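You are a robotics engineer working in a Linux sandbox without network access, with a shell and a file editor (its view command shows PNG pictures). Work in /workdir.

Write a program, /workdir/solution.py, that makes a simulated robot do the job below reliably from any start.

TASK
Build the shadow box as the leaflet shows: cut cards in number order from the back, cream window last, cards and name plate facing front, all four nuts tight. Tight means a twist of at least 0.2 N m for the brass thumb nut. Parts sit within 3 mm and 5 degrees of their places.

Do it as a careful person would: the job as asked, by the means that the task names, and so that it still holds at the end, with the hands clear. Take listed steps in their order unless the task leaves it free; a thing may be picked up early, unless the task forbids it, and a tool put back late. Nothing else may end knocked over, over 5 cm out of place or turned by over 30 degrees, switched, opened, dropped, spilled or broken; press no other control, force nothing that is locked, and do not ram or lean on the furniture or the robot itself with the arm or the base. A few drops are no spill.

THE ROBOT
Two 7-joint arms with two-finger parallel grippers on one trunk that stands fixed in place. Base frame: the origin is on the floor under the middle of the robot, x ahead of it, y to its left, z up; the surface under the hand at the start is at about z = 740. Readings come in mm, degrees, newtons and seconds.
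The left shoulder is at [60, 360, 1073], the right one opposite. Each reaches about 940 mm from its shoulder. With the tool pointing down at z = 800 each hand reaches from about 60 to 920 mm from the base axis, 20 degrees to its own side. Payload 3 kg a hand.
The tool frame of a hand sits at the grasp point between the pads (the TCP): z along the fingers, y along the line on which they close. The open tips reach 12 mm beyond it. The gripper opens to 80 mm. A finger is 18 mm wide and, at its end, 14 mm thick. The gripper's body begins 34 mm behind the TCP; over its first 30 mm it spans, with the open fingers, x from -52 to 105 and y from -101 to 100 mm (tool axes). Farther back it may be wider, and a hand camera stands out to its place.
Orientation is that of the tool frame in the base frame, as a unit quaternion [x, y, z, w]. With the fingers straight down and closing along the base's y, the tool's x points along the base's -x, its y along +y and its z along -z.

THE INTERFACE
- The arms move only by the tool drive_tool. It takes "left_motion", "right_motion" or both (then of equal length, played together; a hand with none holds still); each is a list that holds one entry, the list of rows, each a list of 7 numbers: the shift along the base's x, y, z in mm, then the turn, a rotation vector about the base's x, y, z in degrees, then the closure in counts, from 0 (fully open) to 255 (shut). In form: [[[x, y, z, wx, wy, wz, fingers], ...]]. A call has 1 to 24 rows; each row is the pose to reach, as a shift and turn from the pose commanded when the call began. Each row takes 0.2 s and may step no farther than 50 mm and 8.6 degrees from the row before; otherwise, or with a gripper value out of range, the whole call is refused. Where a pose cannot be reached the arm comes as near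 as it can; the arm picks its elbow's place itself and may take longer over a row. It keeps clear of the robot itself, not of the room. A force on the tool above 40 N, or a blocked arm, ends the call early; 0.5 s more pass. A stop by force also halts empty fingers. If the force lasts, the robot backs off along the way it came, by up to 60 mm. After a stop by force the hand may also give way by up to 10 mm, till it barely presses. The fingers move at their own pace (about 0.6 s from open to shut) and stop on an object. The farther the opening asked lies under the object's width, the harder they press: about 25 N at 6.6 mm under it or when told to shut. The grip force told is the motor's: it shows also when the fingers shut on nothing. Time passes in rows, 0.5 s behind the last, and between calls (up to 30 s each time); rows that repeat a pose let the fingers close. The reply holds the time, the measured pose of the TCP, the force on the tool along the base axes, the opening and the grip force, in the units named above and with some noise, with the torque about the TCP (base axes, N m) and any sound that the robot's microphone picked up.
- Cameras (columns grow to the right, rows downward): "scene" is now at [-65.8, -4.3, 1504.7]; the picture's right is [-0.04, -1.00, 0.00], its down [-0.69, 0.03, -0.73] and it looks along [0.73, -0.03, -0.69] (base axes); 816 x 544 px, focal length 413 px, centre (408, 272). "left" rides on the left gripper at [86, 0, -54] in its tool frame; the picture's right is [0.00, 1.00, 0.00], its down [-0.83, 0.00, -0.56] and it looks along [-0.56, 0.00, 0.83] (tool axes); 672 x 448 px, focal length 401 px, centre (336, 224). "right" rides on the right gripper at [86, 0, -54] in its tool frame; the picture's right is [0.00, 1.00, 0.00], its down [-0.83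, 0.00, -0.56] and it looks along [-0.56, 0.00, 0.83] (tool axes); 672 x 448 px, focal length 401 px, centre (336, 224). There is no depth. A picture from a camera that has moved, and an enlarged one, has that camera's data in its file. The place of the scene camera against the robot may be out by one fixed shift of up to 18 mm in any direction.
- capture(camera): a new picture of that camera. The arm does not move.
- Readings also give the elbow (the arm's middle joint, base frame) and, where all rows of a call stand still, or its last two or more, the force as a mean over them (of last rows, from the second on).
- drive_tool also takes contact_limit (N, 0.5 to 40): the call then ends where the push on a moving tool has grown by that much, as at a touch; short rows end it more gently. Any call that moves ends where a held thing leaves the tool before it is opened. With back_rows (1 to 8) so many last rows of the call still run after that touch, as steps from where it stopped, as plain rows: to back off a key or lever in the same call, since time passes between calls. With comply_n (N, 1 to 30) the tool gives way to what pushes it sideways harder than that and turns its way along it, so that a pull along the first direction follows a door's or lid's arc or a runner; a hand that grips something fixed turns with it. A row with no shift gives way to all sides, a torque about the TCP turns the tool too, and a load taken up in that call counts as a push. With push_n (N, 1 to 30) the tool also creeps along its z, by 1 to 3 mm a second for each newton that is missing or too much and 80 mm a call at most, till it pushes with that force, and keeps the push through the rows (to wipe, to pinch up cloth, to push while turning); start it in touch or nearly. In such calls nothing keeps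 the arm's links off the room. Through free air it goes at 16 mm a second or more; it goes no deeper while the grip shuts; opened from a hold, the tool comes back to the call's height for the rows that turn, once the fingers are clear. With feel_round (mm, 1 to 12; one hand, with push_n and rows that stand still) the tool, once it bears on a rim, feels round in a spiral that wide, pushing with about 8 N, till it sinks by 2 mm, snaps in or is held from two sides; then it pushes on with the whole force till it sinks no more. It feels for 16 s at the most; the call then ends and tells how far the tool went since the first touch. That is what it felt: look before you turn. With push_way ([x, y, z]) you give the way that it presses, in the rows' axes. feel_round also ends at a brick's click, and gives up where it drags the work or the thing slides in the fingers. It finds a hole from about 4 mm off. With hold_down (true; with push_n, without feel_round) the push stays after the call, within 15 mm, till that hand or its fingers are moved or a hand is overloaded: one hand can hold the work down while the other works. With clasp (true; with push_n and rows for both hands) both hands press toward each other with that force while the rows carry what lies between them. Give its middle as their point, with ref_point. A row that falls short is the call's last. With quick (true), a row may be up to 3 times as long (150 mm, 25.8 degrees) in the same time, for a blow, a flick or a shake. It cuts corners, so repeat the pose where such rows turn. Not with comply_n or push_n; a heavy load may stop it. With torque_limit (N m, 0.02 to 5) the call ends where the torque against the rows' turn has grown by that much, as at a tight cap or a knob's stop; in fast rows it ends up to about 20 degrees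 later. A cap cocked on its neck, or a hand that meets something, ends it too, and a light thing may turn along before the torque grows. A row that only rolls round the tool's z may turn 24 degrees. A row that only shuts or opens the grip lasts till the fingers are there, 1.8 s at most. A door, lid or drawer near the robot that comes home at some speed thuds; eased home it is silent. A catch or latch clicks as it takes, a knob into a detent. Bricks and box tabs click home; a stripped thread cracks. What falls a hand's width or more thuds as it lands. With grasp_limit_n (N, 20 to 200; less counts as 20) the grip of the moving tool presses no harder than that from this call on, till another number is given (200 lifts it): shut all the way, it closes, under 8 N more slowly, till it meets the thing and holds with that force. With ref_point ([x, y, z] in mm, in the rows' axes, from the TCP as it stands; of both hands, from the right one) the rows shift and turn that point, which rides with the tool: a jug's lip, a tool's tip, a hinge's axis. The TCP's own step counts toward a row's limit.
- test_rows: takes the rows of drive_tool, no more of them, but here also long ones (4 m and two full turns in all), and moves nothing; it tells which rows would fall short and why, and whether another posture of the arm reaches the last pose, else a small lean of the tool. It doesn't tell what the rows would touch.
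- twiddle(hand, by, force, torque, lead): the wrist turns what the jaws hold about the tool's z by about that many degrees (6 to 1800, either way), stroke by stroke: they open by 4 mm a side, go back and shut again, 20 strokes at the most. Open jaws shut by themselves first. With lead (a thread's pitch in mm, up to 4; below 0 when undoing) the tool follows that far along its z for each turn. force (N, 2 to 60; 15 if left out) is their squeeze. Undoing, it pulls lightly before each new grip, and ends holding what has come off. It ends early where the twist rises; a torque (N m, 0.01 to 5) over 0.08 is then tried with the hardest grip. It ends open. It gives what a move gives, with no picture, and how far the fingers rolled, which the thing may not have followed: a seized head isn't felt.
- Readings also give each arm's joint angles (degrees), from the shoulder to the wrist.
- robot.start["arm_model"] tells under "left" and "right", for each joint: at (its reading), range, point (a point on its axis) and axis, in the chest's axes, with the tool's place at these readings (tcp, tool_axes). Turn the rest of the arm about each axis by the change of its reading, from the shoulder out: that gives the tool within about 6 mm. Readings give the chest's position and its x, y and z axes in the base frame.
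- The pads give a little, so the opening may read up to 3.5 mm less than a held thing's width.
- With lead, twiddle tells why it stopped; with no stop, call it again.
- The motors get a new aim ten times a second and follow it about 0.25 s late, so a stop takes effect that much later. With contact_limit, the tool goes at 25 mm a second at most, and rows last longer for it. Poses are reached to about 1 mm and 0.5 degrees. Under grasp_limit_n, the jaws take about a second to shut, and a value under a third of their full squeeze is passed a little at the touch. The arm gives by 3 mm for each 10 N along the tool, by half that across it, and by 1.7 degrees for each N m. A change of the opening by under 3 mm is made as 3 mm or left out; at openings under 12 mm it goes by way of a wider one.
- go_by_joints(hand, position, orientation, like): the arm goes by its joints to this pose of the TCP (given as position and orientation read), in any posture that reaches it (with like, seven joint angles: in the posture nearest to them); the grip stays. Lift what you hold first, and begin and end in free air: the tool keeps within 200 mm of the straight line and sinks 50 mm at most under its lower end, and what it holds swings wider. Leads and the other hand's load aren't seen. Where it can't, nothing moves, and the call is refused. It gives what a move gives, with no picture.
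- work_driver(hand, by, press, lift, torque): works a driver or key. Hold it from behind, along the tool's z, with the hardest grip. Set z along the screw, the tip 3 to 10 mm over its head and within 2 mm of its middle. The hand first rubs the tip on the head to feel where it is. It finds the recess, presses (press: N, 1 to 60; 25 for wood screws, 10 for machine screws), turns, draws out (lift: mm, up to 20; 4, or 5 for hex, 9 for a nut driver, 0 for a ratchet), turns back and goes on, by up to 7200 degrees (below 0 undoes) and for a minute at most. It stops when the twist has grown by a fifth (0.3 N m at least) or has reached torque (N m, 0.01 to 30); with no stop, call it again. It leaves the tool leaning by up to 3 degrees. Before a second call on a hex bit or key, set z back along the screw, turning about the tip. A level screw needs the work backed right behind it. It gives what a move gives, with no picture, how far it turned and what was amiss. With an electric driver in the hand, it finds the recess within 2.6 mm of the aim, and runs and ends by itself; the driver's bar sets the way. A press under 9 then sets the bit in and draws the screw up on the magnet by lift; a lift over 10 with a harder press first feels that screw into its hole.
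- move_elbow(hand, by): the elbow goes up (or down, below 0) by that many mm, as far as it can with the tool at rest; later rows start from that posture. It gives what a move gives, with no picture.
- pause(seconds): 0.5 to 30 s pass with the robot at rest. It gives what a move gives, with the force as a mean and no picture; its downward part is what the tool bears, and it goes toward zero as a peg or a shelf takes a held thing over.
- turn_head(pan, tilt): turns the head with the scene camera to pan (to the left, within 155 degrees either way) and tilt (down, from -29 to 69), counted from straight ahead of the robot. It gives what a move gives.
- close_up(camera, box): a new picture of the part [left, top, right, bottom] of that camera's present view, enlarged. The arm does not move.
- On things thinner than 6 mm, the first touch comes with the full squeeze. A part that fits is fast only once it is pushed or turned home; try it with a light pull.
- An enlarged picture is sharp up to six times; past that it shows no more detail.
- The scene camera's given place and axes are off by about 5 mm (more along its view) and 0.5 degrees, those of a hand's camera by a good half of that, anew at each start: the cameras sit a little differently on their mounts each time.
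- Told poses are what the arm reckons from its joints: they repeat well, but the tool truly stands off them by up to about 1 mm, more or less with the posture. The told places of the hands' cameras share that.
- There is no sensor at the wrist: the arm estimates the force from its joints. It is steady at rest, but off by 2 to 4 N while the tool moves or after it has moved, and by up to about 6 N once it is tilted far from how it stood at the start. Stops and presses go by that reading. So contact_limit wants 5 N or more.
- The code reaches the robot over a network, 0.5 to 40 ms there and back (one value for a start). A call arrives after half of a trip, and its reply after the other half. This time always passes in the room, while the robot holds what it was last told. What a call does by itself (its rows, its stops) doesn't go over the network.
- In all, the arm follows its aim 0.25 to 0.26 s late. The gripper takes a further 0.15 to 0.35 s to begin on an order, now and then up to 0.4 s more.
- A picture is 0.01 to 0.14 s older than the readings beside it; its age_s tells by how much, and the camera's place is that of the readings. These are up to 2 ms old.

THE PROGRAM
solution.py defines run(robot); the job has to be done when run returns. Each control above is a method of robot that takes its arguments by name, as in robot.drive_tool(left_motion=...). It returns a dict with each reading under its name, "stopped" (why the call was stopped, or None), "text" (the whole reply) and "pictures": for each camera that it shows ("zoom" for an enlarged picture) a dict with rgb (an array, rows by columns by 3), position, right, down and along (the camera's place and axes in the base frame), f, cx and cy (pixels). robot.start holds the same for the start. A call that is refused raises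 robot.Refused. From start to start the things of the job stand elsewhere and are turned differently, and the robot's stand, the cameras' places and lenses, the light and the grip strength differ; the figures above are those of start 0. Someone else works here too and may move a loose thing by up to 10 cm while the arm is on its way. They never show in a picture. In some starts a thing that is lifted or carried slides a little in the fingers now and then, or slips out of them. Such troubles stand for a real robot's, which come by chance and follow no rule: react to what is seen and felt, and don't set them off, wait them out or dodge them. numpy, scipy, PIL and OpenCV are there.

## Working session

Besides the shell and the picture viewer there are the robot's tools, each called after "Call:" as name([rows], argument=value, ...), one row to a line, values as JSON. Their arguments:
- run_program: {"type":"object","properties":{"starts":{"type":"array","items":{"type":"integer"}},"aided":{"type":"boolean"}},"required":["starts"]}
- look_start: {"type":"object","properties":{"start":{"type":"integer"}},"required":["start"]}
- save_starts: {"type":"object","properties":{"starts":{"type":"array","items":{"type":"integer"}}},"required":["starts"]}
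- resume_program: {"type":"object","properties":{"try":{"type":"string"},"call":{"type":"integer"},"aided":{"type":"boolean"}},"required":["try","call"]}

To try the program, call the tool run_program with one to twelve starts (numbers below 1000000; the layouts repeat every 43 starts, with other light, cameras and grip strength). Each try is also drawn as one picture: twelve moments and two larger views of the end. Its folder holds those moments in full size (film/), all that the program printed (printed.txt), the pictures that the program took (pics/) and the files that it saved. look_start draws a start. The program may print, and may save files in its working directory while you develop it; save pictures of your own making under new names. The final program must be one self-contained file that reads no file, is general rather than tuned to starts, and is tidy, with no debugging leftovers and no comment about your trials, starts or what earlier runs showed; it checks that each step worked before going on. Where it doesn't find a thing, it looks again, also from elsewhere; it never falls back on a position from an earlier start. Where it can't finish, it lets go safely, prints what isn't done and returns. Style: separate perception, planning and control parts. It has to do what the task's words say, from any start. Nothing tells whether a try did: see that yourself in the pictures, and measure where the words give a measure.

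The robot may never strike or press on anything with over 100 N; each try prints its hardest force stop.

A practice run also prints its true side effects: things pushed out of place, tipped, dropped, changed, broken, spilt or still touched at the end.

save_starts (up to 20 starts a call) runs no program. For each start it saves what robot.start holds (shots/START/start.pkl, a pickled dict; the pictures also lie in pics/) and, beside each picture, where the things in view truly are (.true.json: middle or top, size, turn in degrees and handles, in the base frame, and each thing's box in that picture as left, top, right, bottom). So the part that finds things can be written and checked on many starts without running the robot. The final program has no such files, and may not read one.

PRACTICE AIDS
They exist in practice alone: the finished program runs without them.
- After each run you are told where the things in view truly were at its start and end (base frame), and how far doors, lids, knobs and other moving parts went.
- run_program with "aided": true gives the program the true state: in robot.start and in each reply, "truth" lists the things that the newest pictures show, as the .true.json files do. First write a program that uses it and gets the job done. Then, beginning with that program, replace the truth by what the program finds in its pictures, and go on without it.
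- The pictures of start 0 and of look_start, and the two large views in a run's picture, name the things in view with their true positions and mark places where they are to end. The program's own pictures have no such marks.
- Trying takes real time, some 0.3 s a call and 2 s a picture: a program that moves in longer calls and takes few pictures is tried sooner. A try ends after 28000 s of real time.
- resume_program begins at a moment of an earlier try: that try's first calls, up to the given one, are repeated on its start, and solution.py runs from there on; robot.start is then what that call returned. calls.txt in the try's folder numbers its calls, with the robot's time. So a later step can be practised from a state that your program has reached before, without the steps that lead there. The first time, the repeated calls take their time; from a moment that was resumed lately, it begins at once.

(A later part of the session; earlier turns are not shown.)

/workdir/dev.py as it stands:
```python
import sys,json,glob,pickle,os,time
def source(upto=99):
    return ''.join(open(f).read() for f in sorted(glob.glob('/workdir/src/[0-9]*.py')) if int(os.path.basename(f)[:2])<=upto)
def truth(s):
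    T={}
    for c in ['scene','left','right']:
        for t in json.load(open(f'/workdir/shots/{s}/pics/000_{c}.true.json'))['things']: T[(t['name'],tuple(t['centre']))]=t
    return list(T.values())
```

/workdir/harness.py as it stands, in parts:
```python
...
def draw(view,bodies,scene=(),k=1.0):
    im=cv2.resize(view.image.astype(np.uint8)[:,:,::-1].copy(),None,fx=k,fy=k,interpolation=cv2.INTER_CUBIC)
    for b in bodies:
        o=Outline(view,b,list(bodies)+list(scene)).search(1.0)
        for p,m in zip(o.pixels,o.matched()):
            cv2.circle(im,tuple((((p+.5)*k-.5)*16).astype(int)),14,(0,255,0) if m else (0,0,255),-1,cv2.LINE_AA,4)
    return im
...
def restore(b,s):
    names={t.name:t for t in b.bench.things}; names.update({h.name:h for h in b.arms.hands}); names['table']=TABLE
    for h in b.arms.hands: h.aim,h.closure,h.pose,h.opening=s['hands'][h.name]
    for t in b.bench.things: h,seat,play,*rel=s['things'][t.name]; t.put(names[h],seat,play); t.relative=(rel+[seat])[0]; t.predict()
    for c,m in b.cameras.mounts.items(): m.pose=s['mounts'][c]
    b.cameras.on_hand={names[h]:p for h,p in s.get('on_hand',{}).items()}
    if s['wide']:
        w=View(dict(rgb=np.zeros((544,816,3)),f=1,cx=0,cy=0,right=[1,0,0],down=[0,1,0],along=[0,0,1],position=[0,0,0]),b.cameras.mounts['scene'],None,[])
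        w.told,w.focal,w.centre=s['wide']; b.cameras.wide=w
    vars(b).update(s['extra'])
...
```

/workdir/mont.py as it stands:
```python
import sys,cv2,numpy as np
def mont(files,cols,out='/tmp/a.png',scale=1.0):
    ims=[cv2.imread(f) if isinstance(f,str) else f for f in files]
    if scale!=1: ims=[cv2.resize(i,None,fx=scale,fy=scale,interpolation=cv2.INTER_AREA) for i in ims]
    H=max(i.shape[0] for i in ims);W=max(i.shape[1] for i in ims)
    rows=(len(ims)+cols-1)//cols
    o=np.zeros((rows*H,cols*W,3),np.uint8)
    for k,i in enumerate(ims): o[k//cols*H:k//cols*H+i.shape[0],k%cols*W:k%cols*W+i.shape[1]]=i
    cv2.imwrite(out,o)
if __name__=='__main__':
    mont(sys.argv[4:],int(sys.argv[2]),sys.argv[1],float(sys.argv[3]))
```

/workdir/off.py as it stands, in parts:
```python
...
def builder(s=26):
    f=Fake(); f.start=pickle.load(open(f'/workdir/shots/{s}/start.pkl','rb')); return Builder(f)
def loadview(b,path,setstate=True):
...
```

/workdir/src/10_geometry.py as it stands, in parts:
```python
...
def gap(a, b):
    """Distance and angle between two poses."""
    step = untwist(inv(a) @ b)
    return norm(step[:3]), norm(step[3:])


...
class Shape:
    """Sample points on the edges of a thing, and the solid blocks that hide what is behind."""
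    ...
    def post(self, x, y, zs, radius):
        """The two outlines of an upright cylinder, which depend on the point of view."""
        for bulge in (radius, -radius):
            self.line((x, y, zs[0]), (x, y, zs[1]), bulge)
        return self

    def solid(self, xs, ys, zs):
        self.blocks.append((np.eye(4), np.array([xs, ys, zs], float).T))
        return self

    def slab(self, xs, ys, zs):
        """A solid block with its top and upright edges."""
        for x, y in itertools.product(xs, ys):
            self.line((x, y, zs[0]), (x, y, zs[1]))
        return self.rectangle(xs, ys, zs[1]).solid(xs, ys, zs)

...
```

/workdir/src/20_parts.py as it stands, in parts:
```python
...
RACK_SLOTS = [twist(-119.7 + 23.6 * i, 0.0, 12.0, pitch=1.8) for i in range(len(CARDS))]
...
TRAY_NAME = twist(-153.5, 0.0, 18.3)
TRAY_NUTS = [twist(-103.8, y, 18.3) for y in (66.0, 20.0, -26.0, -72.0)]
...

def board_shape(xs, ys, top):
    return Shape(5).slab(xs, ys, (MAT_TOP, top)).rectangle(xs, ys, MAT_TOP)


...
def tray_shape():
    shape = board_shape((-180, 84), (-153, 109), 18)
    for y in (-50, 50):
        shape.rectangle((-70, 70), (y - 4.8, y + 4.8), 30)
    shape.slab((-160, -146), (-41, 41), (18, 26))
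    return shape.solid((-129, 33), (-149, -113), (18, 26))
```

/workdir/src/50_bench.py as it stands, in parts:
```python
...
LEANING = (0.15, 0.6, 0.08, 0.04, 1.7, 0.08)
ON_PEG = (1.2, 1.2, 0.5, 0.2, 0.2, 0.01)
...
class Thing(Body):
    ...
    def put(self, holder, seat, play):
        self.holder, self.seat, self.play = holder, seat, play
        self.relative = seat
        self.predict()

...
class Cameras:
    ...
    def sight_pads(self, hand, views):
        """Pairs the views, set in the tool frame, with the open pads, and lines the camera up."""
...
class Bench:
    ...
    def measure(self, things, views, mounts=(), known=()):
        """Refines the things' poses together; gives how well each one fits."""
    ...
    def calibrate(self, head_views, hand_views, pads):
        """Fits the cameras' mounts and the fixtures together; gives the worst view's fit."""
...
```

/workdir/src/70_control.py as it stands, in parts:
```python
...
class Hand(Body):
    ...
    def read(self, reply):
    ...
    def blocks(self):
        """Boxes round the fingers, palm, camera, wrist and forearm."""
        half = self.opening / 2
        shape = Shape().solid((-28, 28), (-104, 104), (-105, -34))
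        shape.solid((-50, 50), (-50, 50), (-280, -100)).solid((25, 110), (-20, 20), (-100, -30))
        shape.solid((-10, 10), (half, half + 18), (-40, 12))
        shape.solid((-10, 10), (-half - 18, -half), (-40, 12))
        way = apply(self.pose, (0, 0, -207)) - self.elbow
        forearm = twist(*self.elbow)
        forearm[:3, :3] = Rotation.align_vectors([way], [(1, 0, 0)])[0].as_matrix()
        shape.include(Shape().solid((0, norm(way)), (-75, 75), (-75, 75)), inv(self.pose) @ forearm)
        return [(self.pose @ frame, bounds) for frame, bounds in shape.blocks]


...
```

```bash
cd /workdir; cat src/80_job.py; cat knurl.py; cat d6.py; cat off.py
```

```text
# ======================================================================================
# The job
# ======================================================================================

HEAD_AIMS = [(-8, 43), (-25, 43), (10, 43)]


class Builder:
    def __init__(self, robot):
        self.arms = Arms(robot)
        self.cameras = Cameras(self.arms)
        self.bench = Bench()
        self.steps = plan_steps(self.bench, *self.arms.hands)
        self.goal = None

    def park(self, *hands):
        for hand in hands:
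            home = tool(380, 500 * hand.outward, 1000)
            if gap(hand.aim, home)[0] > 5:
                self.arms.travel(hand, HAND_CLEAR_Z, home)

    def make_way_for(self, hand):
        self.park(*[other for other in self.arms.hands if other is not hand])

    def survey(self):
        arms, bench = self.arms, self.bench
        self.park(*arms.hands)
        head_views = bench.discover(self.cameras, self.cameras.overview(*HEAD_AIMS[0]))
        hand_views, pads = [], []
        for hand, spot in ((arms.left, apply(bench.rack.pose, (-60, -90, 0))),
                           (arms.right, apply(bench.tray.pose, (-100, 60, 0)))):
            for yaw in (-70, 0, 80, 160):
                centre = twist(min(spot[0], 660), spot[1], 1000, yaw=-yaw * hand.outward)
                arms.move(hand, centre @ tool(-60))
                hand_views.append(self.cameras.capture(hand))
            pads += self.cameras.sight_pads(hand, hand_views[-4:])
            self.park(hand)
        if bench.calibrate(head_views, hand_views, pads) < SEEN:
            raise Setback("the cameras do not agree on where the kit is")
        if min(bench.measure(bench.parts, head_views + hand_views)) < 0.3:
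            raise Setback("a part is missing")

    def find(self, fixture, views=()):
        """Brings a fixture's pose up to date; searches the table if it has been moved."""
        bench = self.bench
        if views and bench.track(fixture, views) >= SEEN:
            return
        points = bench.outline(fixture, *bench.load(fixture))
        if bench.track(fixture, [self.cameras.zoom(points, 10)], 9, 3) >= SEEN:
            return
        raise Setback(f"the {fixture.name} is not to be seen")

    def bring_base(self):
        arms, bench = self.arms, self.bench
        for _ in range(6):
            self.find(bench.base)
            goal = work_place(bench, self.steps)
            distance, angle = gap(bench.base.pose, goal)
            if distance < 10 and angle < 3:
                return
            route = [bench.base.pose] + base_route(bench, goal)
            grasps, count = rod_grasps(*arms.hands, route)
            if count < 2:
                raise Setback("the base's rods are out of reach")
            self.drag_base(grasps, route[:count])
        raise Setback("the base does not get to the work place")

    def drag_base(self, grasps, route):
        arms, base = self.arms, self.bench.base
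        for hand in grasps:
            arms.set_opening(hand, 40)
        arms.move_both({hand: shifted(base.pose @ grasp, z=70) for hand, grasp in grasps.items()})
        self.find(base, [self.cameras.capture(hand) for hand in grasps])
        if gap(base.pose, route[0])[0] > 4:
            return
        arms.move_both({hand: base.pose @ grasp for hand, grasp in grasps.items()}, SLOW)
        arms.grip({hand: 0 for hand in grasps})
        if all(2 < hand.opening < 8 for hand in grasps):
            arms.follow({hand: [pose @ grasp for pose in route] for hand, grasp in grasps.items()})
            self.bench.place(base, route[-1])
        arms.grip({hand: 40 for hand in grasps})
        arms.move_both({hand: shifted(hand.aim, z=100) for hand in grasps})

    def pick(self, step):
        arms, bench, part = self.arms, self.bench, step.part
        choice = step.choose_grasp(bench.base.pose)
        if choice is None:
            raise Setback(f"the {part.name} is out of reach")
        hand, grasp = choice
        self.make_way_for(hand)
        arms.set_opening(hand, step.opening)
        level, look, gate = step.pick_poses(part.pose, grasp)
        arms.travel(hand, HAND_CLEAR_Z, shifted(gate, z=HAND_CLEAR_Z - gate[2, 3]), look)
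        things = [part, part.holder] + step.neighbours(bench)
        views = [self.cameras.zoom(bench.outline(part), 12), self.cameras.capture(hand)]
        if bench.measure(things, views)[0] < SEEN:
            raise Setback(f"the {part.name} is not in its place")
        level, look, gate = step.pick_poses(part.pose, grasp)
        approach = step.approach(bench, grasp)
        arms.move(hand, shifted(approach, z=22), step=SLOW)
        if arms.feel(hand, [approach], 10) > 2:
            raise Setback(f"the fingers met something at the {part.name}")
        arms.move(hand, level)
        arms.grip({hand: 0})
        if not step.width - 4 < hand.opening < step.width + 2:
            raise Setback(f"the fingers missed the {part.name}")
        part.put(hand, inv(grasp), step.play)
        arms.move(hand, shifted(level, z=3), shifted(level, z=24), step=8)
        arms.move(hand, gate)

    def references(self):
        return [self.bench.base] + [side for side in self.bench.sides
                                    if side.holder is self.bench.base]

    def target(self, step):
        """The pose that the part is to end in."""
        bench = self.bench
        pose = bench.base.pose @ step.seat
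        if step.part in bench.cards:
            grooves = [apply(inv(pose) @ side.pose, (0, -9, SIDE_HEIGHT)) for side in bench.sides]
            pose = pose @ twist(y=np.mean(grooves, axis=0)[1])
        return pose

    def aim(self, step):
        """Holds the part over its seat, and measures both in the same pictures."""
        arms, bench, part = self.arms, self.bench, step.part
        hand = part.holder
        hover = shifted(self.target(step), z=step.entry + 10)
        way_in = raised(hover @ twist(-step.standoff), CLEAR_Z)
        arms.travel(hand, 0, way_in @ inv(part.relative), hover @ inv(part.relative))
        bench.predict()
        leads = apply(self.target(step), step.leads)
        points = np.vstack([bench.outline(part), leads + (0, 0, step.entry - 15)])
        views = [self.cameras.zoom(points), self.cameras.capture(hand)]
        self.find(bench.base, views)
        if bench.measure([part] + self.references(), views)[0] < SEEN:
            raise Setback(f"the {part.name} is not in the fingers")

    def insert(self, step):
        arms, part = self.arms, step.part
        hand, target = part.holder, self.target(step)
        path = step.way_in(target) + [target]
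        arms.move(hand, path[0] @ inv(part.relative), step=SLOW)
        part.predict()
        miss = (apply(path[0], step.leads) - apply(part.pose, step.leads)).mean(axis=0)
        path = [shifted(pose, *np.round(miss[:2])) @ inv(part.relative) for pose in path]
        log("miss", (apply(step.way_in(target)[0], step.leads) - apply(part.pose, step.leads)).round(2).tolist(), hand.force)
        left = arms.feel(hand, path[:-1], 8)
        log("entry", left, hand.force)
        if left > 2:
            raise Setback(f"the {part.name} does not go in")
        left = arms.feel(hand, path[-1:], 12)
        log("seat", left, hand.force)
        if left > 2:
            raise Setback(f"the {part.name} does not go home")

    def check(self, step):
        bench, part = self.bench, step.part
        bench.predict()
        views = [self.cameras.zoom(bench.outline(part)), self.cameras.capture(self.hand)]
        share = bench.measure([part] + self.references(), views)[0]
        log("check", share, gap(part.relative, step.seat))

    def install(self, step):
        arms, bench, part = self.arms, self.bench, step.part
        self.pick(step)
        self.aim(step)
        self.insert(step)
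        self.hand = hand = part.holder
        arms.grip({hand: step.opening})
        part.put(bench.base, step.seat, SEATED)
        arms.move(hand, shifted(hand.aim, z=LOOK_HEIGHT), step=SLOW)
        self.check(step)


def knurl(b,h,nut):
    r=P.r.close_up(camera=h.name,box=[256,310,424,422]); pic=r['pictures']['zoom']
    v=View(pic,b.cameras.mounts[h.name],(0.4,0.4,0.4,0.04,0.04,0.04),[])
    body=Body(nut.shape,twist(*nut.pose[:3,3])); snap([v],body,(3,3,2,0,0,0),0.5)
    s,=fit([v],[body.expect(body.pose,(1,1,1,0.01,0.01,0.01))],reaches=(1.0,0.6,0.3,0.2))
    eye=apply(inv(body.pose),v.pose[:3,3]); a0=math.degrees(math.atan2(eye[1],eye[0]))
    ang=a0+np.arange(-40,40,0.2); pts=np.array([np.c_[12.85*np.cos(np.radians(ang)),12.85*np.sin(np.radians(ang)),np.full(len(ang),z)] for z in np.arange(5,10.1,0.25)])
    prof=v.sample(v.project(apply(body.pose,pts))).mean(0)
    g=norm(gaussian_filter1d(prof,2,axis=0,order=1),axis=1); g=np.sqrt(g)
    z=((g-g.mean())*np.hanning(len(g))*np.exp(1j*np.radians(ang*72))).sum()
    return math.degrees(np.angle(z))/72, abs(z)/g.sum(), s, pic
class Knurl:
    def __init__(s,b,h,nut): s.a=(b,h,nut); s.total=0; s.last=knurl(*s.a)[0]
    def __call__(s,mid):
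        p,q,sh,pic=knurl(*s.a); d=(s.last-p-mid+2.5)%5-2.5+mid; s.total+=d; s.last=p
        return f'nut {d:5.2f} total {s.total:6.2f} q {q:.2f} {sh:.2f}'
def knurl(b,h,nut):
    r=P.r.close_up(camera=h.name,box=[256,310,424,422]); pic=r['pictures']['zoom']
    v=View(pic,b.cameras.mounts[h.name],(0.4,0.4,0.4,0.04,0.04,0.04),[])
    body=Body(nut.shape,twist(*nut.pose[:3,3])); snap([v],body,(3,3,2,0,0,0),0.5)
    s,=fit([v],[body.expect(body.pose,(1,1,1,0.01,0.01,0.01))],reaches=(1.0,0.6,0.3,0.2))
    eye=apply(inv(body.pose),v.pose[:3,3]); a0=math.degrees(math.atan2(eye[1],eye[0]))
    ang=a0+np.arange(-40,40,0.2); pts=np.array([np.c_[12.85*np.cos(np.radians(ang)),12.85*np.sin(np.radians(ang)),np.full(len(ang),z)] for z in np.arange(5,10.1,0.25)])
    prof=v.sample(v.project(apply(body.pose,pts))).mean(0)
    g=norm(gaussian_filter1d(prof,2,axis=0,order=1),axis=1); g=np.sqrt(g)
    z=((g-g.mean())*np.hanning(len(g))*np.exp(1j*np.radians(ang*72))).sum()
    return math.degrees(np.angle(z))/72, abs(z)/g.sum(), s, pic
class Knurl:
    def __init__(s,b,h,nut): s.a=(b,h,nut); s.total=0; s.last=knurl(*s.a)[0]
    def __call__(s,mid):
        p,q,sh,pic=knurl(*s.a); d=(s.last-p-mid+2.5)%5-2.5+mid; s.total+=d; s.last=p
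        return f'nut {d:5.2f} total {s.total:6.2f} q {q:.2f} {sh:.2f}'
def run(robot):
    b=begin(robot,'021_start26/mark_tight.pkl'); a=b.arms; h=a.right
    R=robot
    def go(z=0,d=0,c=255,n=1,hold=0,**k):
        rows=[[0,0,z*(i+1)/n,0,0,-d*(i+1)/n,c] for i in range(n)]
        r=R.drive_tool(right_motion=[rows+rows[-1:]*hold],**k); h0=heading(h.pose); h.read(r)
        return r,round(wrap(h0-heading(h.pose)),1)
    c=int(255*(1-39/80))
    nut=b.bench.nuts[1]; nut.put(b.bench.base,BOX_NUTS[1],SEATED)
    go(0,-140,c,8); go(0,0,255,2); go(0,0,255,2)
    K=Knurl(b,h,nut)
    def steps(n,d):
        for i in range(n):
            r,t=go(0,d,255); print(f'hand {t:5.1f}',K(d/2),r['right_moment'][2],r['right_gripper_width'],r['right_gripper_force'],flush=True)
    steps(16,-3)
    go(0,0,c,2); go(0,0,255,2,grasp_limit_n=20); go(0,0,255,4); print('G20',K(0))
    steps(26,3)
    go(0,0,c,2); go(0,0,255,2,grasp_limit_n=200); go(0,0,255,4); print('G33',K(0))
    steps(20,3)
    go(0,0,c,2)
"""offline helpers: load a saved view with its state"""
import pickle,cv2,numpy as np
from dev import source
exec(source()); exec(open('/workdir/harness.py').read())
class Fake:
    Refused=Exception
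    start=pickle.load(open('/workdir/shots/26/start.pkl','rb'))
def builder(s=26):
    f=Fake(); f.start=pickle.load(open(f'/workdir/shots/{s}/start.pkl','rb')); return Builder(f)
def loadview(b,path,setstate=True):
    d=pickle.load(open(path,'rb'))
    if setstate: restore(b,d['state'])
    pic=dict(d['picture']); pic['rgb']=cv2.imdecode(pic['rgb'],1)
    v=View(pic,b.cameras.mounts[d['camera']],(0.4,0.4,0.4,0.04,0.04,0.04),d['blocks']); v.tag=path.split('/')[-1][:-4]
    if d['camera']!='scene':
        h=getattr(b.arms,d['camera']); v.hand=h
        v.told[:3,3]+=d['state']['hands'][h.name][2][:3,3]-(v.told@inv(b.cameras.on_hand.setdefault(h,inv(d['state']['hands'][h.name][2])@v.told)))[:3,3]
    return v
```

```bash
cd /workdir; ls runs | tr '\n' ' '; ls runs/015_start26 | head -30; ls runs/015_start26/o | head; cat d5.py | head -60; cat dev.py; cat t_cal.py
```

```text
002_start1 004_start0 005_start6 006_start0 007_start0 008_start18 009_start18 009_start6 010_start26 011_start26 012_start26 013_start26 014_start26 015_start26 016_start26 017_start26 018_start26 019_start26 020_start26 021_start26 022_start26 023_start26 024_start26 025_start26 026_start0 026_start1 026_start10 026_start11 026_start2 026_start3 026_start4 026_start5 026_start6 026_start7 026_start8 026_start9 027_start26 028_start26 029_start26 calls.txt
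film
film.png
mark_s10.pkl
mark_s11.pkl
mark_s12.pkl
mark_s13.pkl
mark_s9.pkl
o
pics
printed.txt
solution.py
v
0258_scene_m.jpg
0259_left_m.jpg
0268_scene_m.jpg
0269_left_m.jpg
0276_scene_m.jpg
0277_left_m.jpg
0279_scene_m.jpg
0280_left_m.jpg
0289_scene_m.jpg
0290_left_m.jpg
def run(robot):
    b=begin(robot,'015_start26/mark_s13.pkl'); a=b.arms; h=a.right
    P.count=378; P.verbose=True
    h.read(robot.start); h.aim=h.pose; h.closure=255
    a.left.read(robot.start)
    def tr():
        r=P.capture(camera='scene')
        for t in r.get('truth',[]):
            if any(w in t['name'] for w in ('top','base')): print('   truth',{k:v for k,v in t.items() if k not in('box',)})
    r=a.call('drive_tool',right_motion=[[[0,0,0,0,0,0,255]]*2],push_n=10,feel_round=2); log(untwist(h.pose),h.force,r['right_moment'])
    print(r['text'])
    tr()
    r=a.call('drive_tool',right_motion=[[[0,0,0,0,0,0,255]]*2]); log(untwist(h.pose),h.force,r['right_moment'])
    h.aim=h.pose
    a.grip({h:40}); log(untwist(h.pose),h.force)
    b.bench.top_plate.put(b.bench.base,BOX_PLATE,SEATED)
    a.move(h,shifted(h.aim,z=45),step=SLOW); tr()
    b.hand=h; b.check(b.steps[14]); mark('s14')
import sys,json,glob,pickle,os,time
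def source(upto=99):
    return ''.join(open(f).read() for f in sorted(glob.glob('/workdir/src/[0-9]*.py')) if int(os.path.basename(f)[:2])<=upto)
def truth(s):
    T={}
    for c in ['scene','left','right']:
        for t in json.load(open(f'/workdir/shots/{s}/pics/000_{c}.true.json'))['things']: T[(t['name'],tuple(t['centre']))]=t
    return list(T.values())
from off import *
import glob
b=builder(26); B=b.bench
fs=sorted(glob.glob('runs/010_start26/v/*.pkl'))
head=[loadview(b,f,False) for f in fs[1:4]]
hand=[loadview(b,f) for f in fs[4:12]]
for c in B.cards: c.seat=min(RACK_SLOTS,key=lambda s:gap(s,c.seat)[0])
pads=b.cameras.sight_pads(b.arms.left,hand[:4])+b.cameras.sight_pads(b.arms.right,hand[4:])
for c,m in b.cameras.mounts.items(): print(c,untwist(m.pose))
print(B.calibrate(head,hand,pads))
for c,m in b.cameras.mounts.items(): print(c,untwist(m.pose))
for f in B.fixtures: print(f.name,untwist(f.pose))
print([round(support([v],x),2) for v,x in pads])
for v in hand: print(v.tag,(v.pose-v.told@v.mount.pose)[:3,3],untwist(v.sway.pose)[3:],[round(support([v],B.assembly(f)[0],B.assembly(f)[1]),2) for f in B.fixtures])
print(np.array(B.measure(B.parts,head+hand)))
for c in B.parts: print(c.name,untwist(c.seat))
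s=pickle.load(open('runs/012_start26/mark_s4.pkl','rb')); s['mounts']={c:m.pose for c,m in b.cameras.mounts.items()}; pickle.dump(s,open('runs/012_start26/mark_s4b.pkl','wb'))

from mont import mont
mont([draw(v,B.things,k=1.2) for v in hand[:4]],2)
```

```bash
cd /workdir; ls runs/010_start26/pics | head -40; cat runs/019_start26/solution.py | sed -n '/^def run/,$p'; cat runs/021_start26/solution.py | sed -n '/^def run/,$p'; cat runs/028_start26/solution.py | sed -n '/^def run/,$p'; cat runs/028_start26/printed.txt | head -80; for s in 0 1 2 3 4 5 6 7 8 9 10 11; do echo $s; head -c 400 runs/026_start$s/printed.txt; done
```

```text
000_left.json
000_left.png
000_right.json
000_right.png
000_scene.json
000_scene.png
006_scene.json
006_scene.png
007_zoom.json
007_zoom.png
008_zoom.json
008_zoom.png
009_zoom.json
009_zoom.png
012_left.json
012_left.png
014_left.json
014_left.png
017_left.json
017_left.png
019_left.json
019_left.png
023_right.json
023_right.png
026_right.json
026_right.png
028_right.json
028_right.png
031_right.json
031_right.png
034_zoom.json
034_zoom.png
037_left.json
037_left.png
038_right.json
038_right.png
049_zoom.json
049_zoom.png
052_left.json
052_left.png
def run(robot):
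    b=begin(robot,'018_start26/mark_s14.pkl'); a=b.arms; h=a.right
    def tr():
        r=P.capture(camera='scene')
        for t in r.get('truth',[]):
            if any(w in t['name'] for w in ('nut','base')): print('   truth',{k:v for k,v in t.items() if k not in('box',)})
    step=b.steps[16]; part=step.part
    b.pick(step); log('opening',h.opening); b.aim(step); mark('aimed')
    P.verbose=True
    target=b.target(step)
    path=step.way_in(target)
    a.move(h,path[0]@inv(part.relative),step=SLOW); part.predict(); log('over',untwist(part.pose),untwist(path[0]),untwist(part.relative))
    left=a.feel(h,[path[1]@inv(part.relative)],5); part.predict(); log('left',left,untwist(part.pose),h.force)
    mark('touch')
    b.cameras.capture(h); tr()
    r=a.call('twiddle',hand='right',by=720,lead=1.0,torque=0.25); print(r['text']); part.predict(); log(untwist(part.pose))
    b.cameras.capture(h); tr()
    b.cameras.zoom(apply(target,[(-20,-20,-10),(20,20,30)]))
def run(robot):
    b=begin(robot,'020_start26/mark_t1440.pkl'); a=b.arms; h=a.right
    step=b.steps[16]; part=step.part
    target=b.target(step)
    def side():
        v=b.cameras.capture(a.left); c=v.project(apply(target,[(0,0,8)]))[0]
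        r=P.close_up(camera='left',box=[int(c[0]-56),int(c[1]-37),int(c[0]+56),int(c[1]+38)])
        b.cameras._view(r['pictures']['zoom'],'left')
    P.verbose=True
    r=a.call('twiddle',hand='right',by=1800,lead=1.0,torque=0.25); log(untwist(h.pose),h.force); print(r['text']); print({k:v for k,v in r.items() if k not in('text','pictures','truth')})
    side(); b.cameras.capture(h); mark('tight')
    r=a.call('twiddle',hand='right',by=360,lead=1.0,torque=0.3); log(untwist(h.pose),h.force); print(r['text'])
    side()
def run(robot):
    b=begin(robot,'021_start26/mark_tight.pkl'); a=b.arms; h=a.right
    R=robot
    def go(z=0,d=0,c=255,n=1,hold=0,**k):
        rows=[[0,0,z*(i+1)/n,0,0,-d*(i+1)/n,c] for i in range(n)]
        r=R.drive_tool(right_motion=[rows+rows[-1:]*hold],**k); h0=heading(h.pose); h.read(r)
        return r,round(wrap(h0-heading(h.pose)),1)
    def show(tag,r): print(tag,h.pose[:3,3],round(heading(h.pose),1),r['right_ft_force'],r['right_moment'],r['right_gripper_width'],r['right_gripper_force'],r['stopped'],flush=True)
    c=int(255*(1-39/80))
    r,_=go(0,0,255,2); r,_=go(0,0,255,2); r,_=go(0,0,c,2)
    go(0,-140,c,8)
    for lim in (30,45,70,120,199,200):
        r,_=go(0,0,255,2,grasp_limit_n=lim); r,_=go(0,0,255,8); show(f'grip {lim}',r)
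        go(0,0,c,2)
    for w in (25,24,22,20,18,14,8,2):
        k=int(255*(1-w/80)); go(0,0,k,2); r,_=go(0,0,k,4); show(f'asked {w}',r); go(0,0,c,2)
    H=heading(h.pose)
    def pic(tag):
        d=wrap(heading(h.pose)-H); go(0,d,c,max(1,math.ceil(abs(d)/20)),2)
        r=R.close_up(camera='right',box=[256,310,424,422]); cv2.imwrite(f'k_{tag}.png',r['pictures']['zoom']['rgb'][:,:,::-1]); show('pic '+tag,r if 'right_moment' in r else go(0,0,c)[0])
    pic('0')
    r=R.twiddle(hand='right',by=30,force=60,torque=0.6); h.read(r); show('tw',r); print(r['text'][-200:]); pic('1')
    for j in range(3):
        for i in range(2):
            go(0,-50,c,3)
            rows=[[0,0,0,0,0,-20*(i+1),255] for i in range(6)]
            r=R.drive_tool(right_motion=[rows]); h.read(r); show('impact',r)
            go(0,0,c,2); go(0,-70,c,4)
        pic(str(2+j))
grip 30 [ 573.6 -280.7  895.7] 4.1 [2.1, 1.8, -0.3] [-0.23, 0.28, -0.2] 24.8 32.6 None
grip 45 [ 573.6 -280.7  895.7] 4.1 [2.4, 1.2, -0.1] [0.08, 0.39, -0.09] 24.8 33.1 None
grip 70 [ 573.6 -280.7  895.7] 4.0 [2.1, 1.5, -0.1] [-0.26, 0.3, -0.16] 24.8 32.6 None
grip 120 [ 573.6 -280.7  895.7] 4.0 [2.7, 0.9, -0.3] [-0.14, 0.3, -0.26] 24.8 33.0 None
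grip 199 [ 573.6 -280.7  895.7] 3.9 [2.3, 0.9, -0.3] [0.12, 0.37, -0.11] 24.8 33.1 None
grip 200 [ 573.6 -280.7  895.7] 3.9 [2.5, 0.9, -0.2] [0.01, 0.33, -0.2] 24.8 33.1 None
asked 25 [ 573.5 -280.7  895.7] 3.9 [2.3, 1.2, -0.2] [-0.09, 0.34, -0.11] 25.4 2.6 None
asked 24 [ 573.5 -280.7  895.7] 3.8 [2.3, 1.3, -0.2] [-0.19, 0.32, -0.17] 25.0 18.3 None
asked 22 [ 573.5 -280.7  895.7] 4.4 [1.6, 1.7, -0.5] [-0.18, 0.14, -0.07] 25.0 19.2 None
asked 20 [ 573.5 -280.7  895.6] 4.2 [2.1, 1.3, -0.7] [-0.25, 0.11, -0.23] 24.8 26.2 None
asked 18 [ 573.5 -280.8  895.6] 4.2 [1.5, 1.8, 0.0] [-0.05, 0.18, -0.04] 24.8 32.8 None
asked 14 [ 573.5 -280.8  895.6] 4.2 [1.4, 1.9, 0.0] [-0.06, 0.19, -0.03] 24.8 33.1 None
asked 8 [ 573.5 -280.8  895.6] 4.1 [1.5, 1.6, -0.1] [-0.03, 0.2, -0.04] 24.8 32.8 None
asked 2 [ 573.5 -280.8  895.6] 4.1 [2.0, 1.6, -0.7] [-0.33, 0.12, -0.21] 24.8 33.2 None
pic 0 [ 573.5 -280.8  895.6] 4.1 [1.7, 1.7, -0.6] [-0.18, 0.15, -0.11] 38.9 0.0 None
tw [ 574.  -280.7  895.4] -25.7 [0.9, 0.6, -0.1] [-0.07, 0.17, -0.16] 38.9 0.0 None
.1]
right_elbow: [205.1, -362.0, 1365.9]
chest position: [0.1, 0.1, 1073.0]
chest axes: [[1.0, 0.0, 0.0], [0.0, 1.0, 0.0], [0.0, 0.0, 1.0]]
head pan, tilt: [-7.9, 42.9]
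fingers rolled: 30.0
strokes: 1
pic 1 [ 574.1 -280.9  895.5] 3.9 [-0.1, 1.6, -1.2] [-0.2, 0.14, -0.05] 38.9 0.0 None
impact [ 574.2 -281.1  895.3] -66.0 [1.9, 0.1, -1.3] [-0.13, -0.02, 0.06] 24.8 32.9 None
impact [ 574.  -280.7  895.6] -66.2 [1.0, 1.6, -1.3] [0.02, 0.08, -0.1] 24.8 33.2 None
pic 2 [ 573.9 -281.1  895.8] 3.9 [1.1, 0.3, -0.1] [-0.09, 0.23, -0.19] 38.9 0.0 None
impact [ 574.3 -281.3  895.4] -66.2 [0.7, 0.5, -0.8] [-0.16, 0.2, 0.06] 24.8 33.5 None
impact [ 574.  -280.8  895.4] -66.2 [2.2, 0.8, -1.6] [0.17, -0.09, -0.01] 24.5 33.3 None
pic 3 [ 573.9 -280.7  895.5] 3.6 [0.8, 0.7, -1.0] [0.0, 0.15, -0.14] 39.4 0.1 None
impact [ 574.1 -281.1  895.6] -66.2 [1.7, 0.8, -1.4] [0.11, -0.01, -0.05] 24.7 33.0 None
impact [ 574.3 -281.1  895.6] -66.3 [1.6, 1.0, -1.3] [-0.22, 0.03, 0.08] 24.7 33.4 None
pic 4 [ 574.4 -280.7  895.9] 3.6 [0.9, 1.1, -1.9] [-0.11, 0.09, -0.02] 39.6 0.0 None
0
grip 19.4 19.6
grip 19.7 19.2
1
grip 25.5 25.9
grip 25.6 25.6
2
grip 16.3 16.9
grip 16.9 17.2
3
grip 22.7 21.0
grip 23.3 21.6
4
grip 15.5 11.1
grip 15.8 12.1
5
grip 28.6 23.4
grip 28.9 24.1
6
grip 20.9 21.1
grip 20.6 20.6
7
grip 27.8 28.0
grip 27.7 27.6
8
grip 16.6 13.6
grip 16.7 12.8
9
grip 23.3 23.2
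grip 23.3 23.4
10
grip 21.8 21.3
grip 21.7 21.3
11
grip 19.3 19.6
grip 20.1 19.7
```

```bash
cd /workdir; python3 - <<'E'
import cv2
a=cv2.imread('runs/010_start26/pics/009_zoom.png'); b=cv2.imread('runs/010_start26/pics/007_zoom.png')
print(a.shape,b.shape)
import glob
print(sorted(glob.glob('runs/019_start26/pics/*.png')))
E
python3 mont.py /tmp/a.png 2 1.2 runs/010_start26/pics/023_right.png runs/010_start26/pics/026_right.png runs/010_start26/pics/028_right.png runs/010_start26/pics/031_right.png
```

```text
(544, 816, 3) (544, 816, 3)
['runs/019_start26/pics/437_right.png', 'runs/019_start26/pics/439_zoom.png', 'runs/019_start26/pics/440_right.png', 'runs/019_start26/pics/450_zoom.png', 'runs/019_start26/pics/451_right.png', 'runs/019_start26/pics/457_right.png', 'runs/019_start26/pics/458_scene.png', 'runs/019_start26/pics/461_right.png', 'runs/019_start26/pics/462_scene.png', 'runs/019_start26/pics/463_zoom.png']
```

View /tmp/a.png

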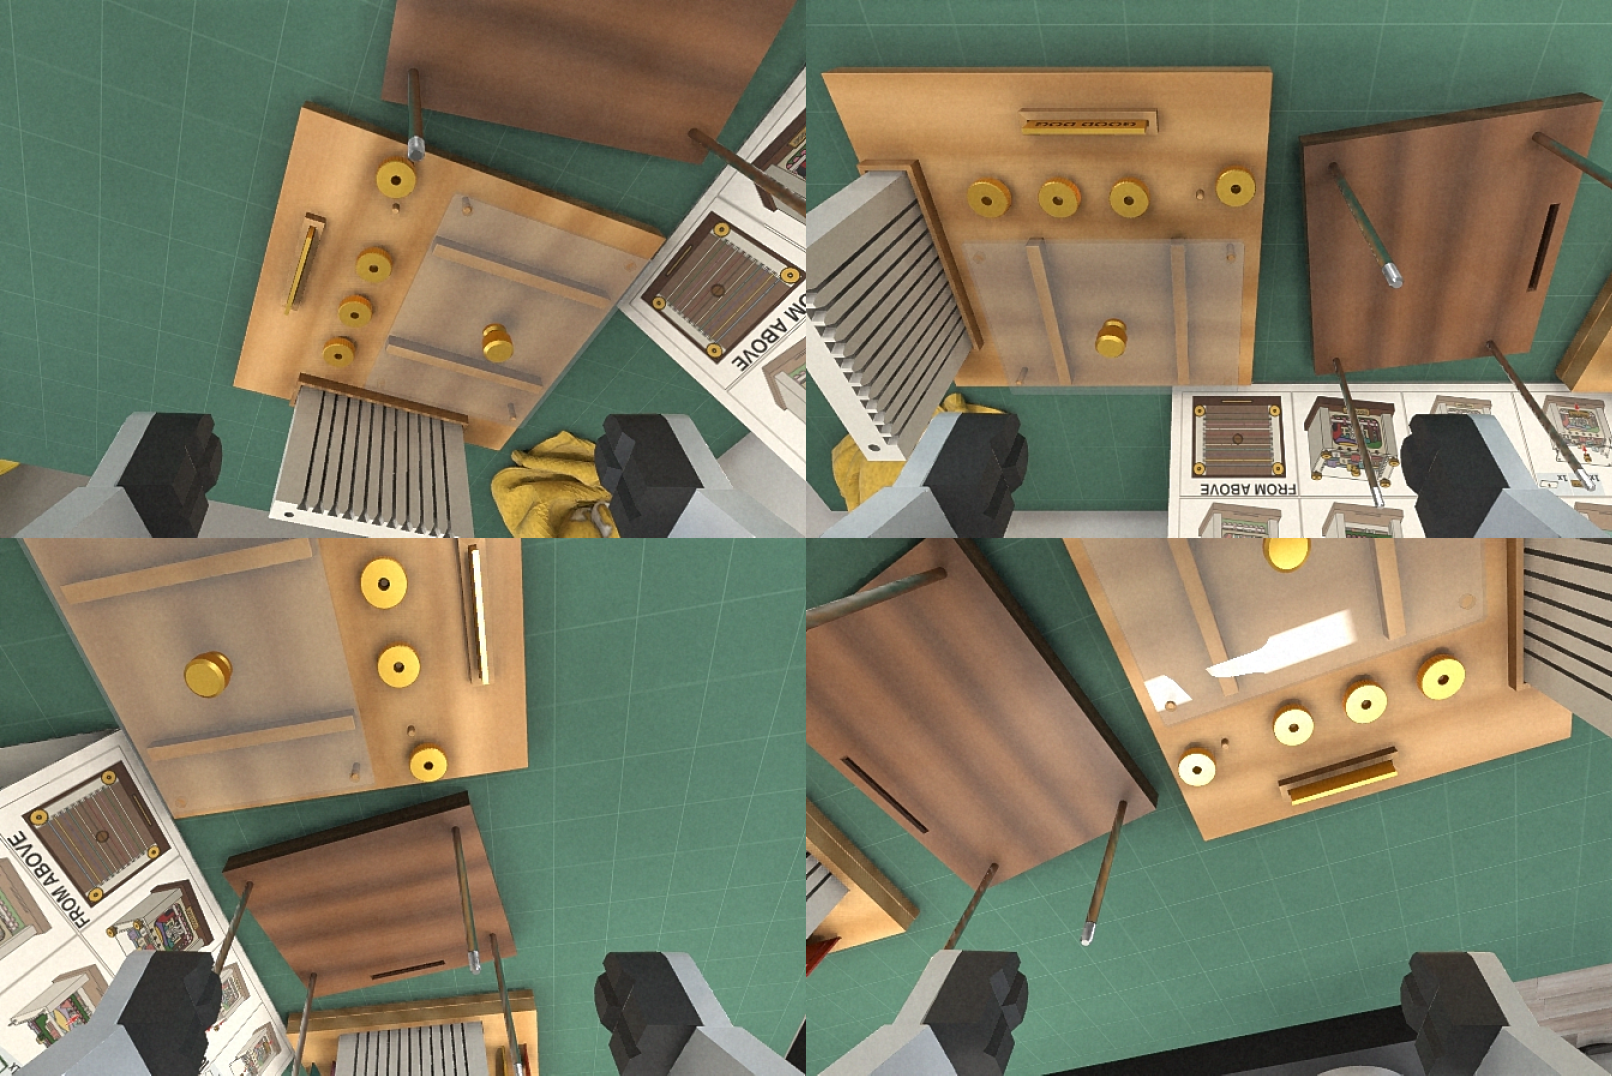

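```bash
cd /workdir; cp -r src src_old1; python3 - <<'E'
import re
def sub(f,a,b,n=1):
    s=open(f).read(); assert s.count(a)>=1,(f,a); open(f,'w').write(s.replace(a,b) if n==0 else s.replace(a,b,n))
# parts
sub('src/20_parts.py','''def board_shape(''','''def gripper_shape(opening):
    """Boxes round the fingers, palm, wrist and camera, in the tool frame."""
    shape = Shape().solid((-28, 28), (-104, 104), (-105, -34))
    shape.solid((-50, 50), (-50, 50), (-280, -100)).solid((25, 110), (-20, 20), (-100, -30))
    for ys in ((opening / 2, opening / 2 + 18), (-opening / 2 - 18, -opening / 2)):
        shape.solid((-10, 10), ys, (-40, 12))
    return shape


def board_shape(''')
sub('src/20_parts.py','''    shape.slab((-160, -146), (-41, 41), (18, 26))
    return shape.solid((-129, 33), (-149, -113), (18, 26))''','''    for x, y in [seat[:2, 3] for seat in TRAY_NUTS] + [(-62, 87)]:
        shape.post(x, y, (19, 27), 2)
    shape.slab((-160, -146), (-41, 41), (18, 26))
    return shape.slab((-129, 33), (-149, -113), (18, 26))''')
sub('src/70_control.py','''        """Boxes round the fingers, palm, camera, wrist and forearm."""
        half = self.opening / 2
        shape = Shape().solid((-28, 28), (-104, 104), (-105, -34))
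        shape.solid((-50, 50), (-50, 50), (-280, -100)).solid((25, 110), (-20, 20), (-100, -30))
        shape.solid((-10, 10), (half, half + 18), (-40, 12))
        shape.solid((-10, 10), (-half - 18, -half), (-40, 12))
''','''        """Boxes round the gripper and the forearm."""
        shape = gripper_shape(self.opening)
''')
E
cat > t_a.py <<'E'
from off import *
import glob
from mont import mont
b=builder(26); B=b.bench
fs=sorted(glob.glob('runs/010_start26/v/*.pkl'))
head=[loadview(b,f,False) for f in fs[1:4]]
hand=[loadview(b,f) for f in fs[4:12]]
for c in B.cards: c.put(B.rack,min(RACK_SLOTS,key=lambda s:gap(s,c.seat)[0]),LEANING)
for n,s in zip(B.nuts,TRAY_NUTS): n.put(B.tray,s,ON_PEG)
B.name_plate.put(B.tray,TRAY_NAME,LEANING)
pads=b.cameras.sight_pads(b.arms.left,hand[:4])+b.cameras.sight_pads(b.arms.right,hand[4:])
print(B.calibrate(head,hand,pads))
print(np.array(B.measure(B.parts,head+hand)))
mont([draw(v,B.things,k=1.3) for v in hand[4:8]],2)
E
python3 t_a.py; cat mont.py
```

```text
import sys,cv2,numpy as np
def mont(files,cols,out='/tmp/a.png',scale=1.0):
    ims=[cv2.imread(f) if isinstance(f,str) else f for f in files]
    if scale!=1: ims=[cv2.resize(i,None,fx=scale,fy=scale,interpolation=cv2.INTER_AREA) for i in ims]
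    H=max(i.shape[0] for i in ims);W=max(i.shape[1] for i in ims)
    rows=(len(ims)+cols-1)//cols
    o=np.zeros((rows*H,cols*W,3),np.uint8)
    for k,i in enumerate(ims): o[k//cols*H:k//cols*H+i.shape[0],k%cols*W:k%cols*W+i.shape[1]]=i
    cv2.imwrite(out,o)
if __name__=='__main__':
    mont(sys.argv[4:],int(sys.argv[2]),sys.argv[1],float(sys.argv[3]))Traceback (most recent call last):
  File "/workdir/t_a.py", line 11, in <module>
    pads=b.cameras.sight_pads(b.arms.left,hand[:4])+b.cameras.sight_pads(b.arms.right,hand[4:])
         ~~~~~~~~~~~~~~~~~~~~^^^^^^^^^^^^^^^^^^^^^^
  File "<string>", line 704, in sight_pads
KeyError: <off.Hand object at 0x7fabed343e00>
```

View /tmp/a.png

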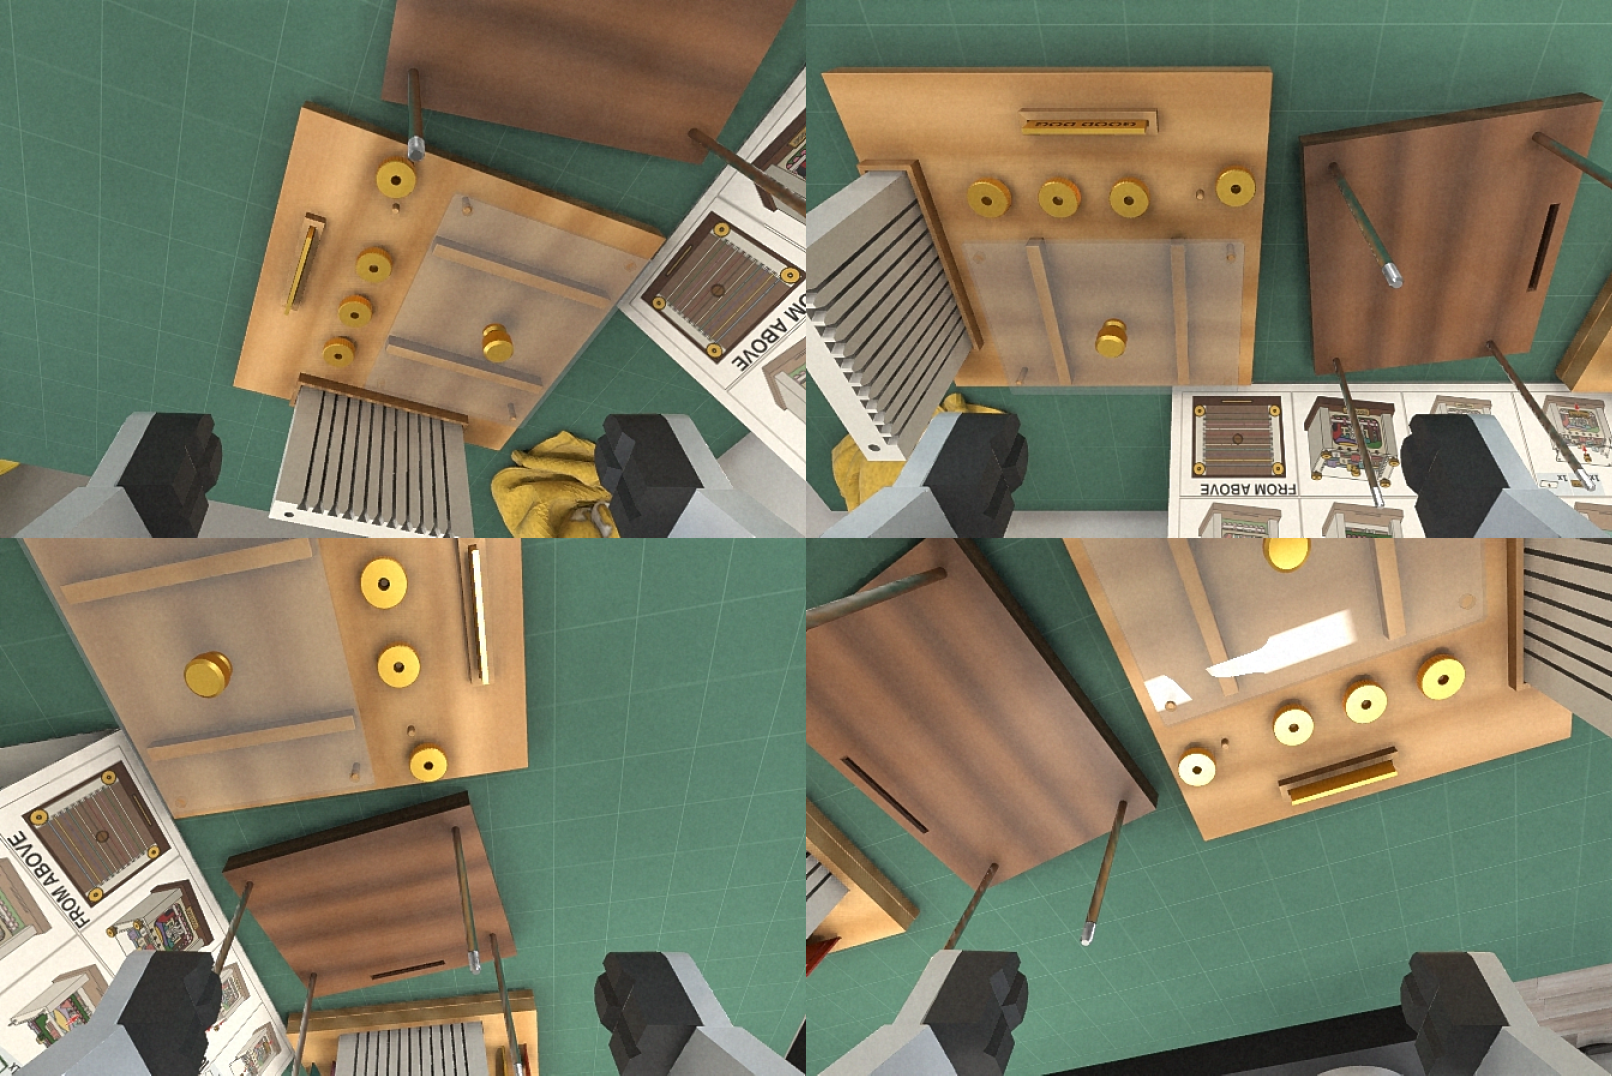

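```bash
cd /workdir; sed -i "s/b.cameras.on_hand={names\[h\]:p for h,p in s.get('on_hand',{}).items()}/b.cameras.on_hand.update({names[h]:p for h,p in s.get('on_hand',{}).items()})/" harness.py; python3 t_a.py
```

```text
0.8381618381618382
[0.92 0.98 0.94 0.92 0.92 0.93 0.93 0.7  0.82 0.92 0.92 0.87 0.97 0.93 0.89 0.36 0.9  0.91 0.93]
```

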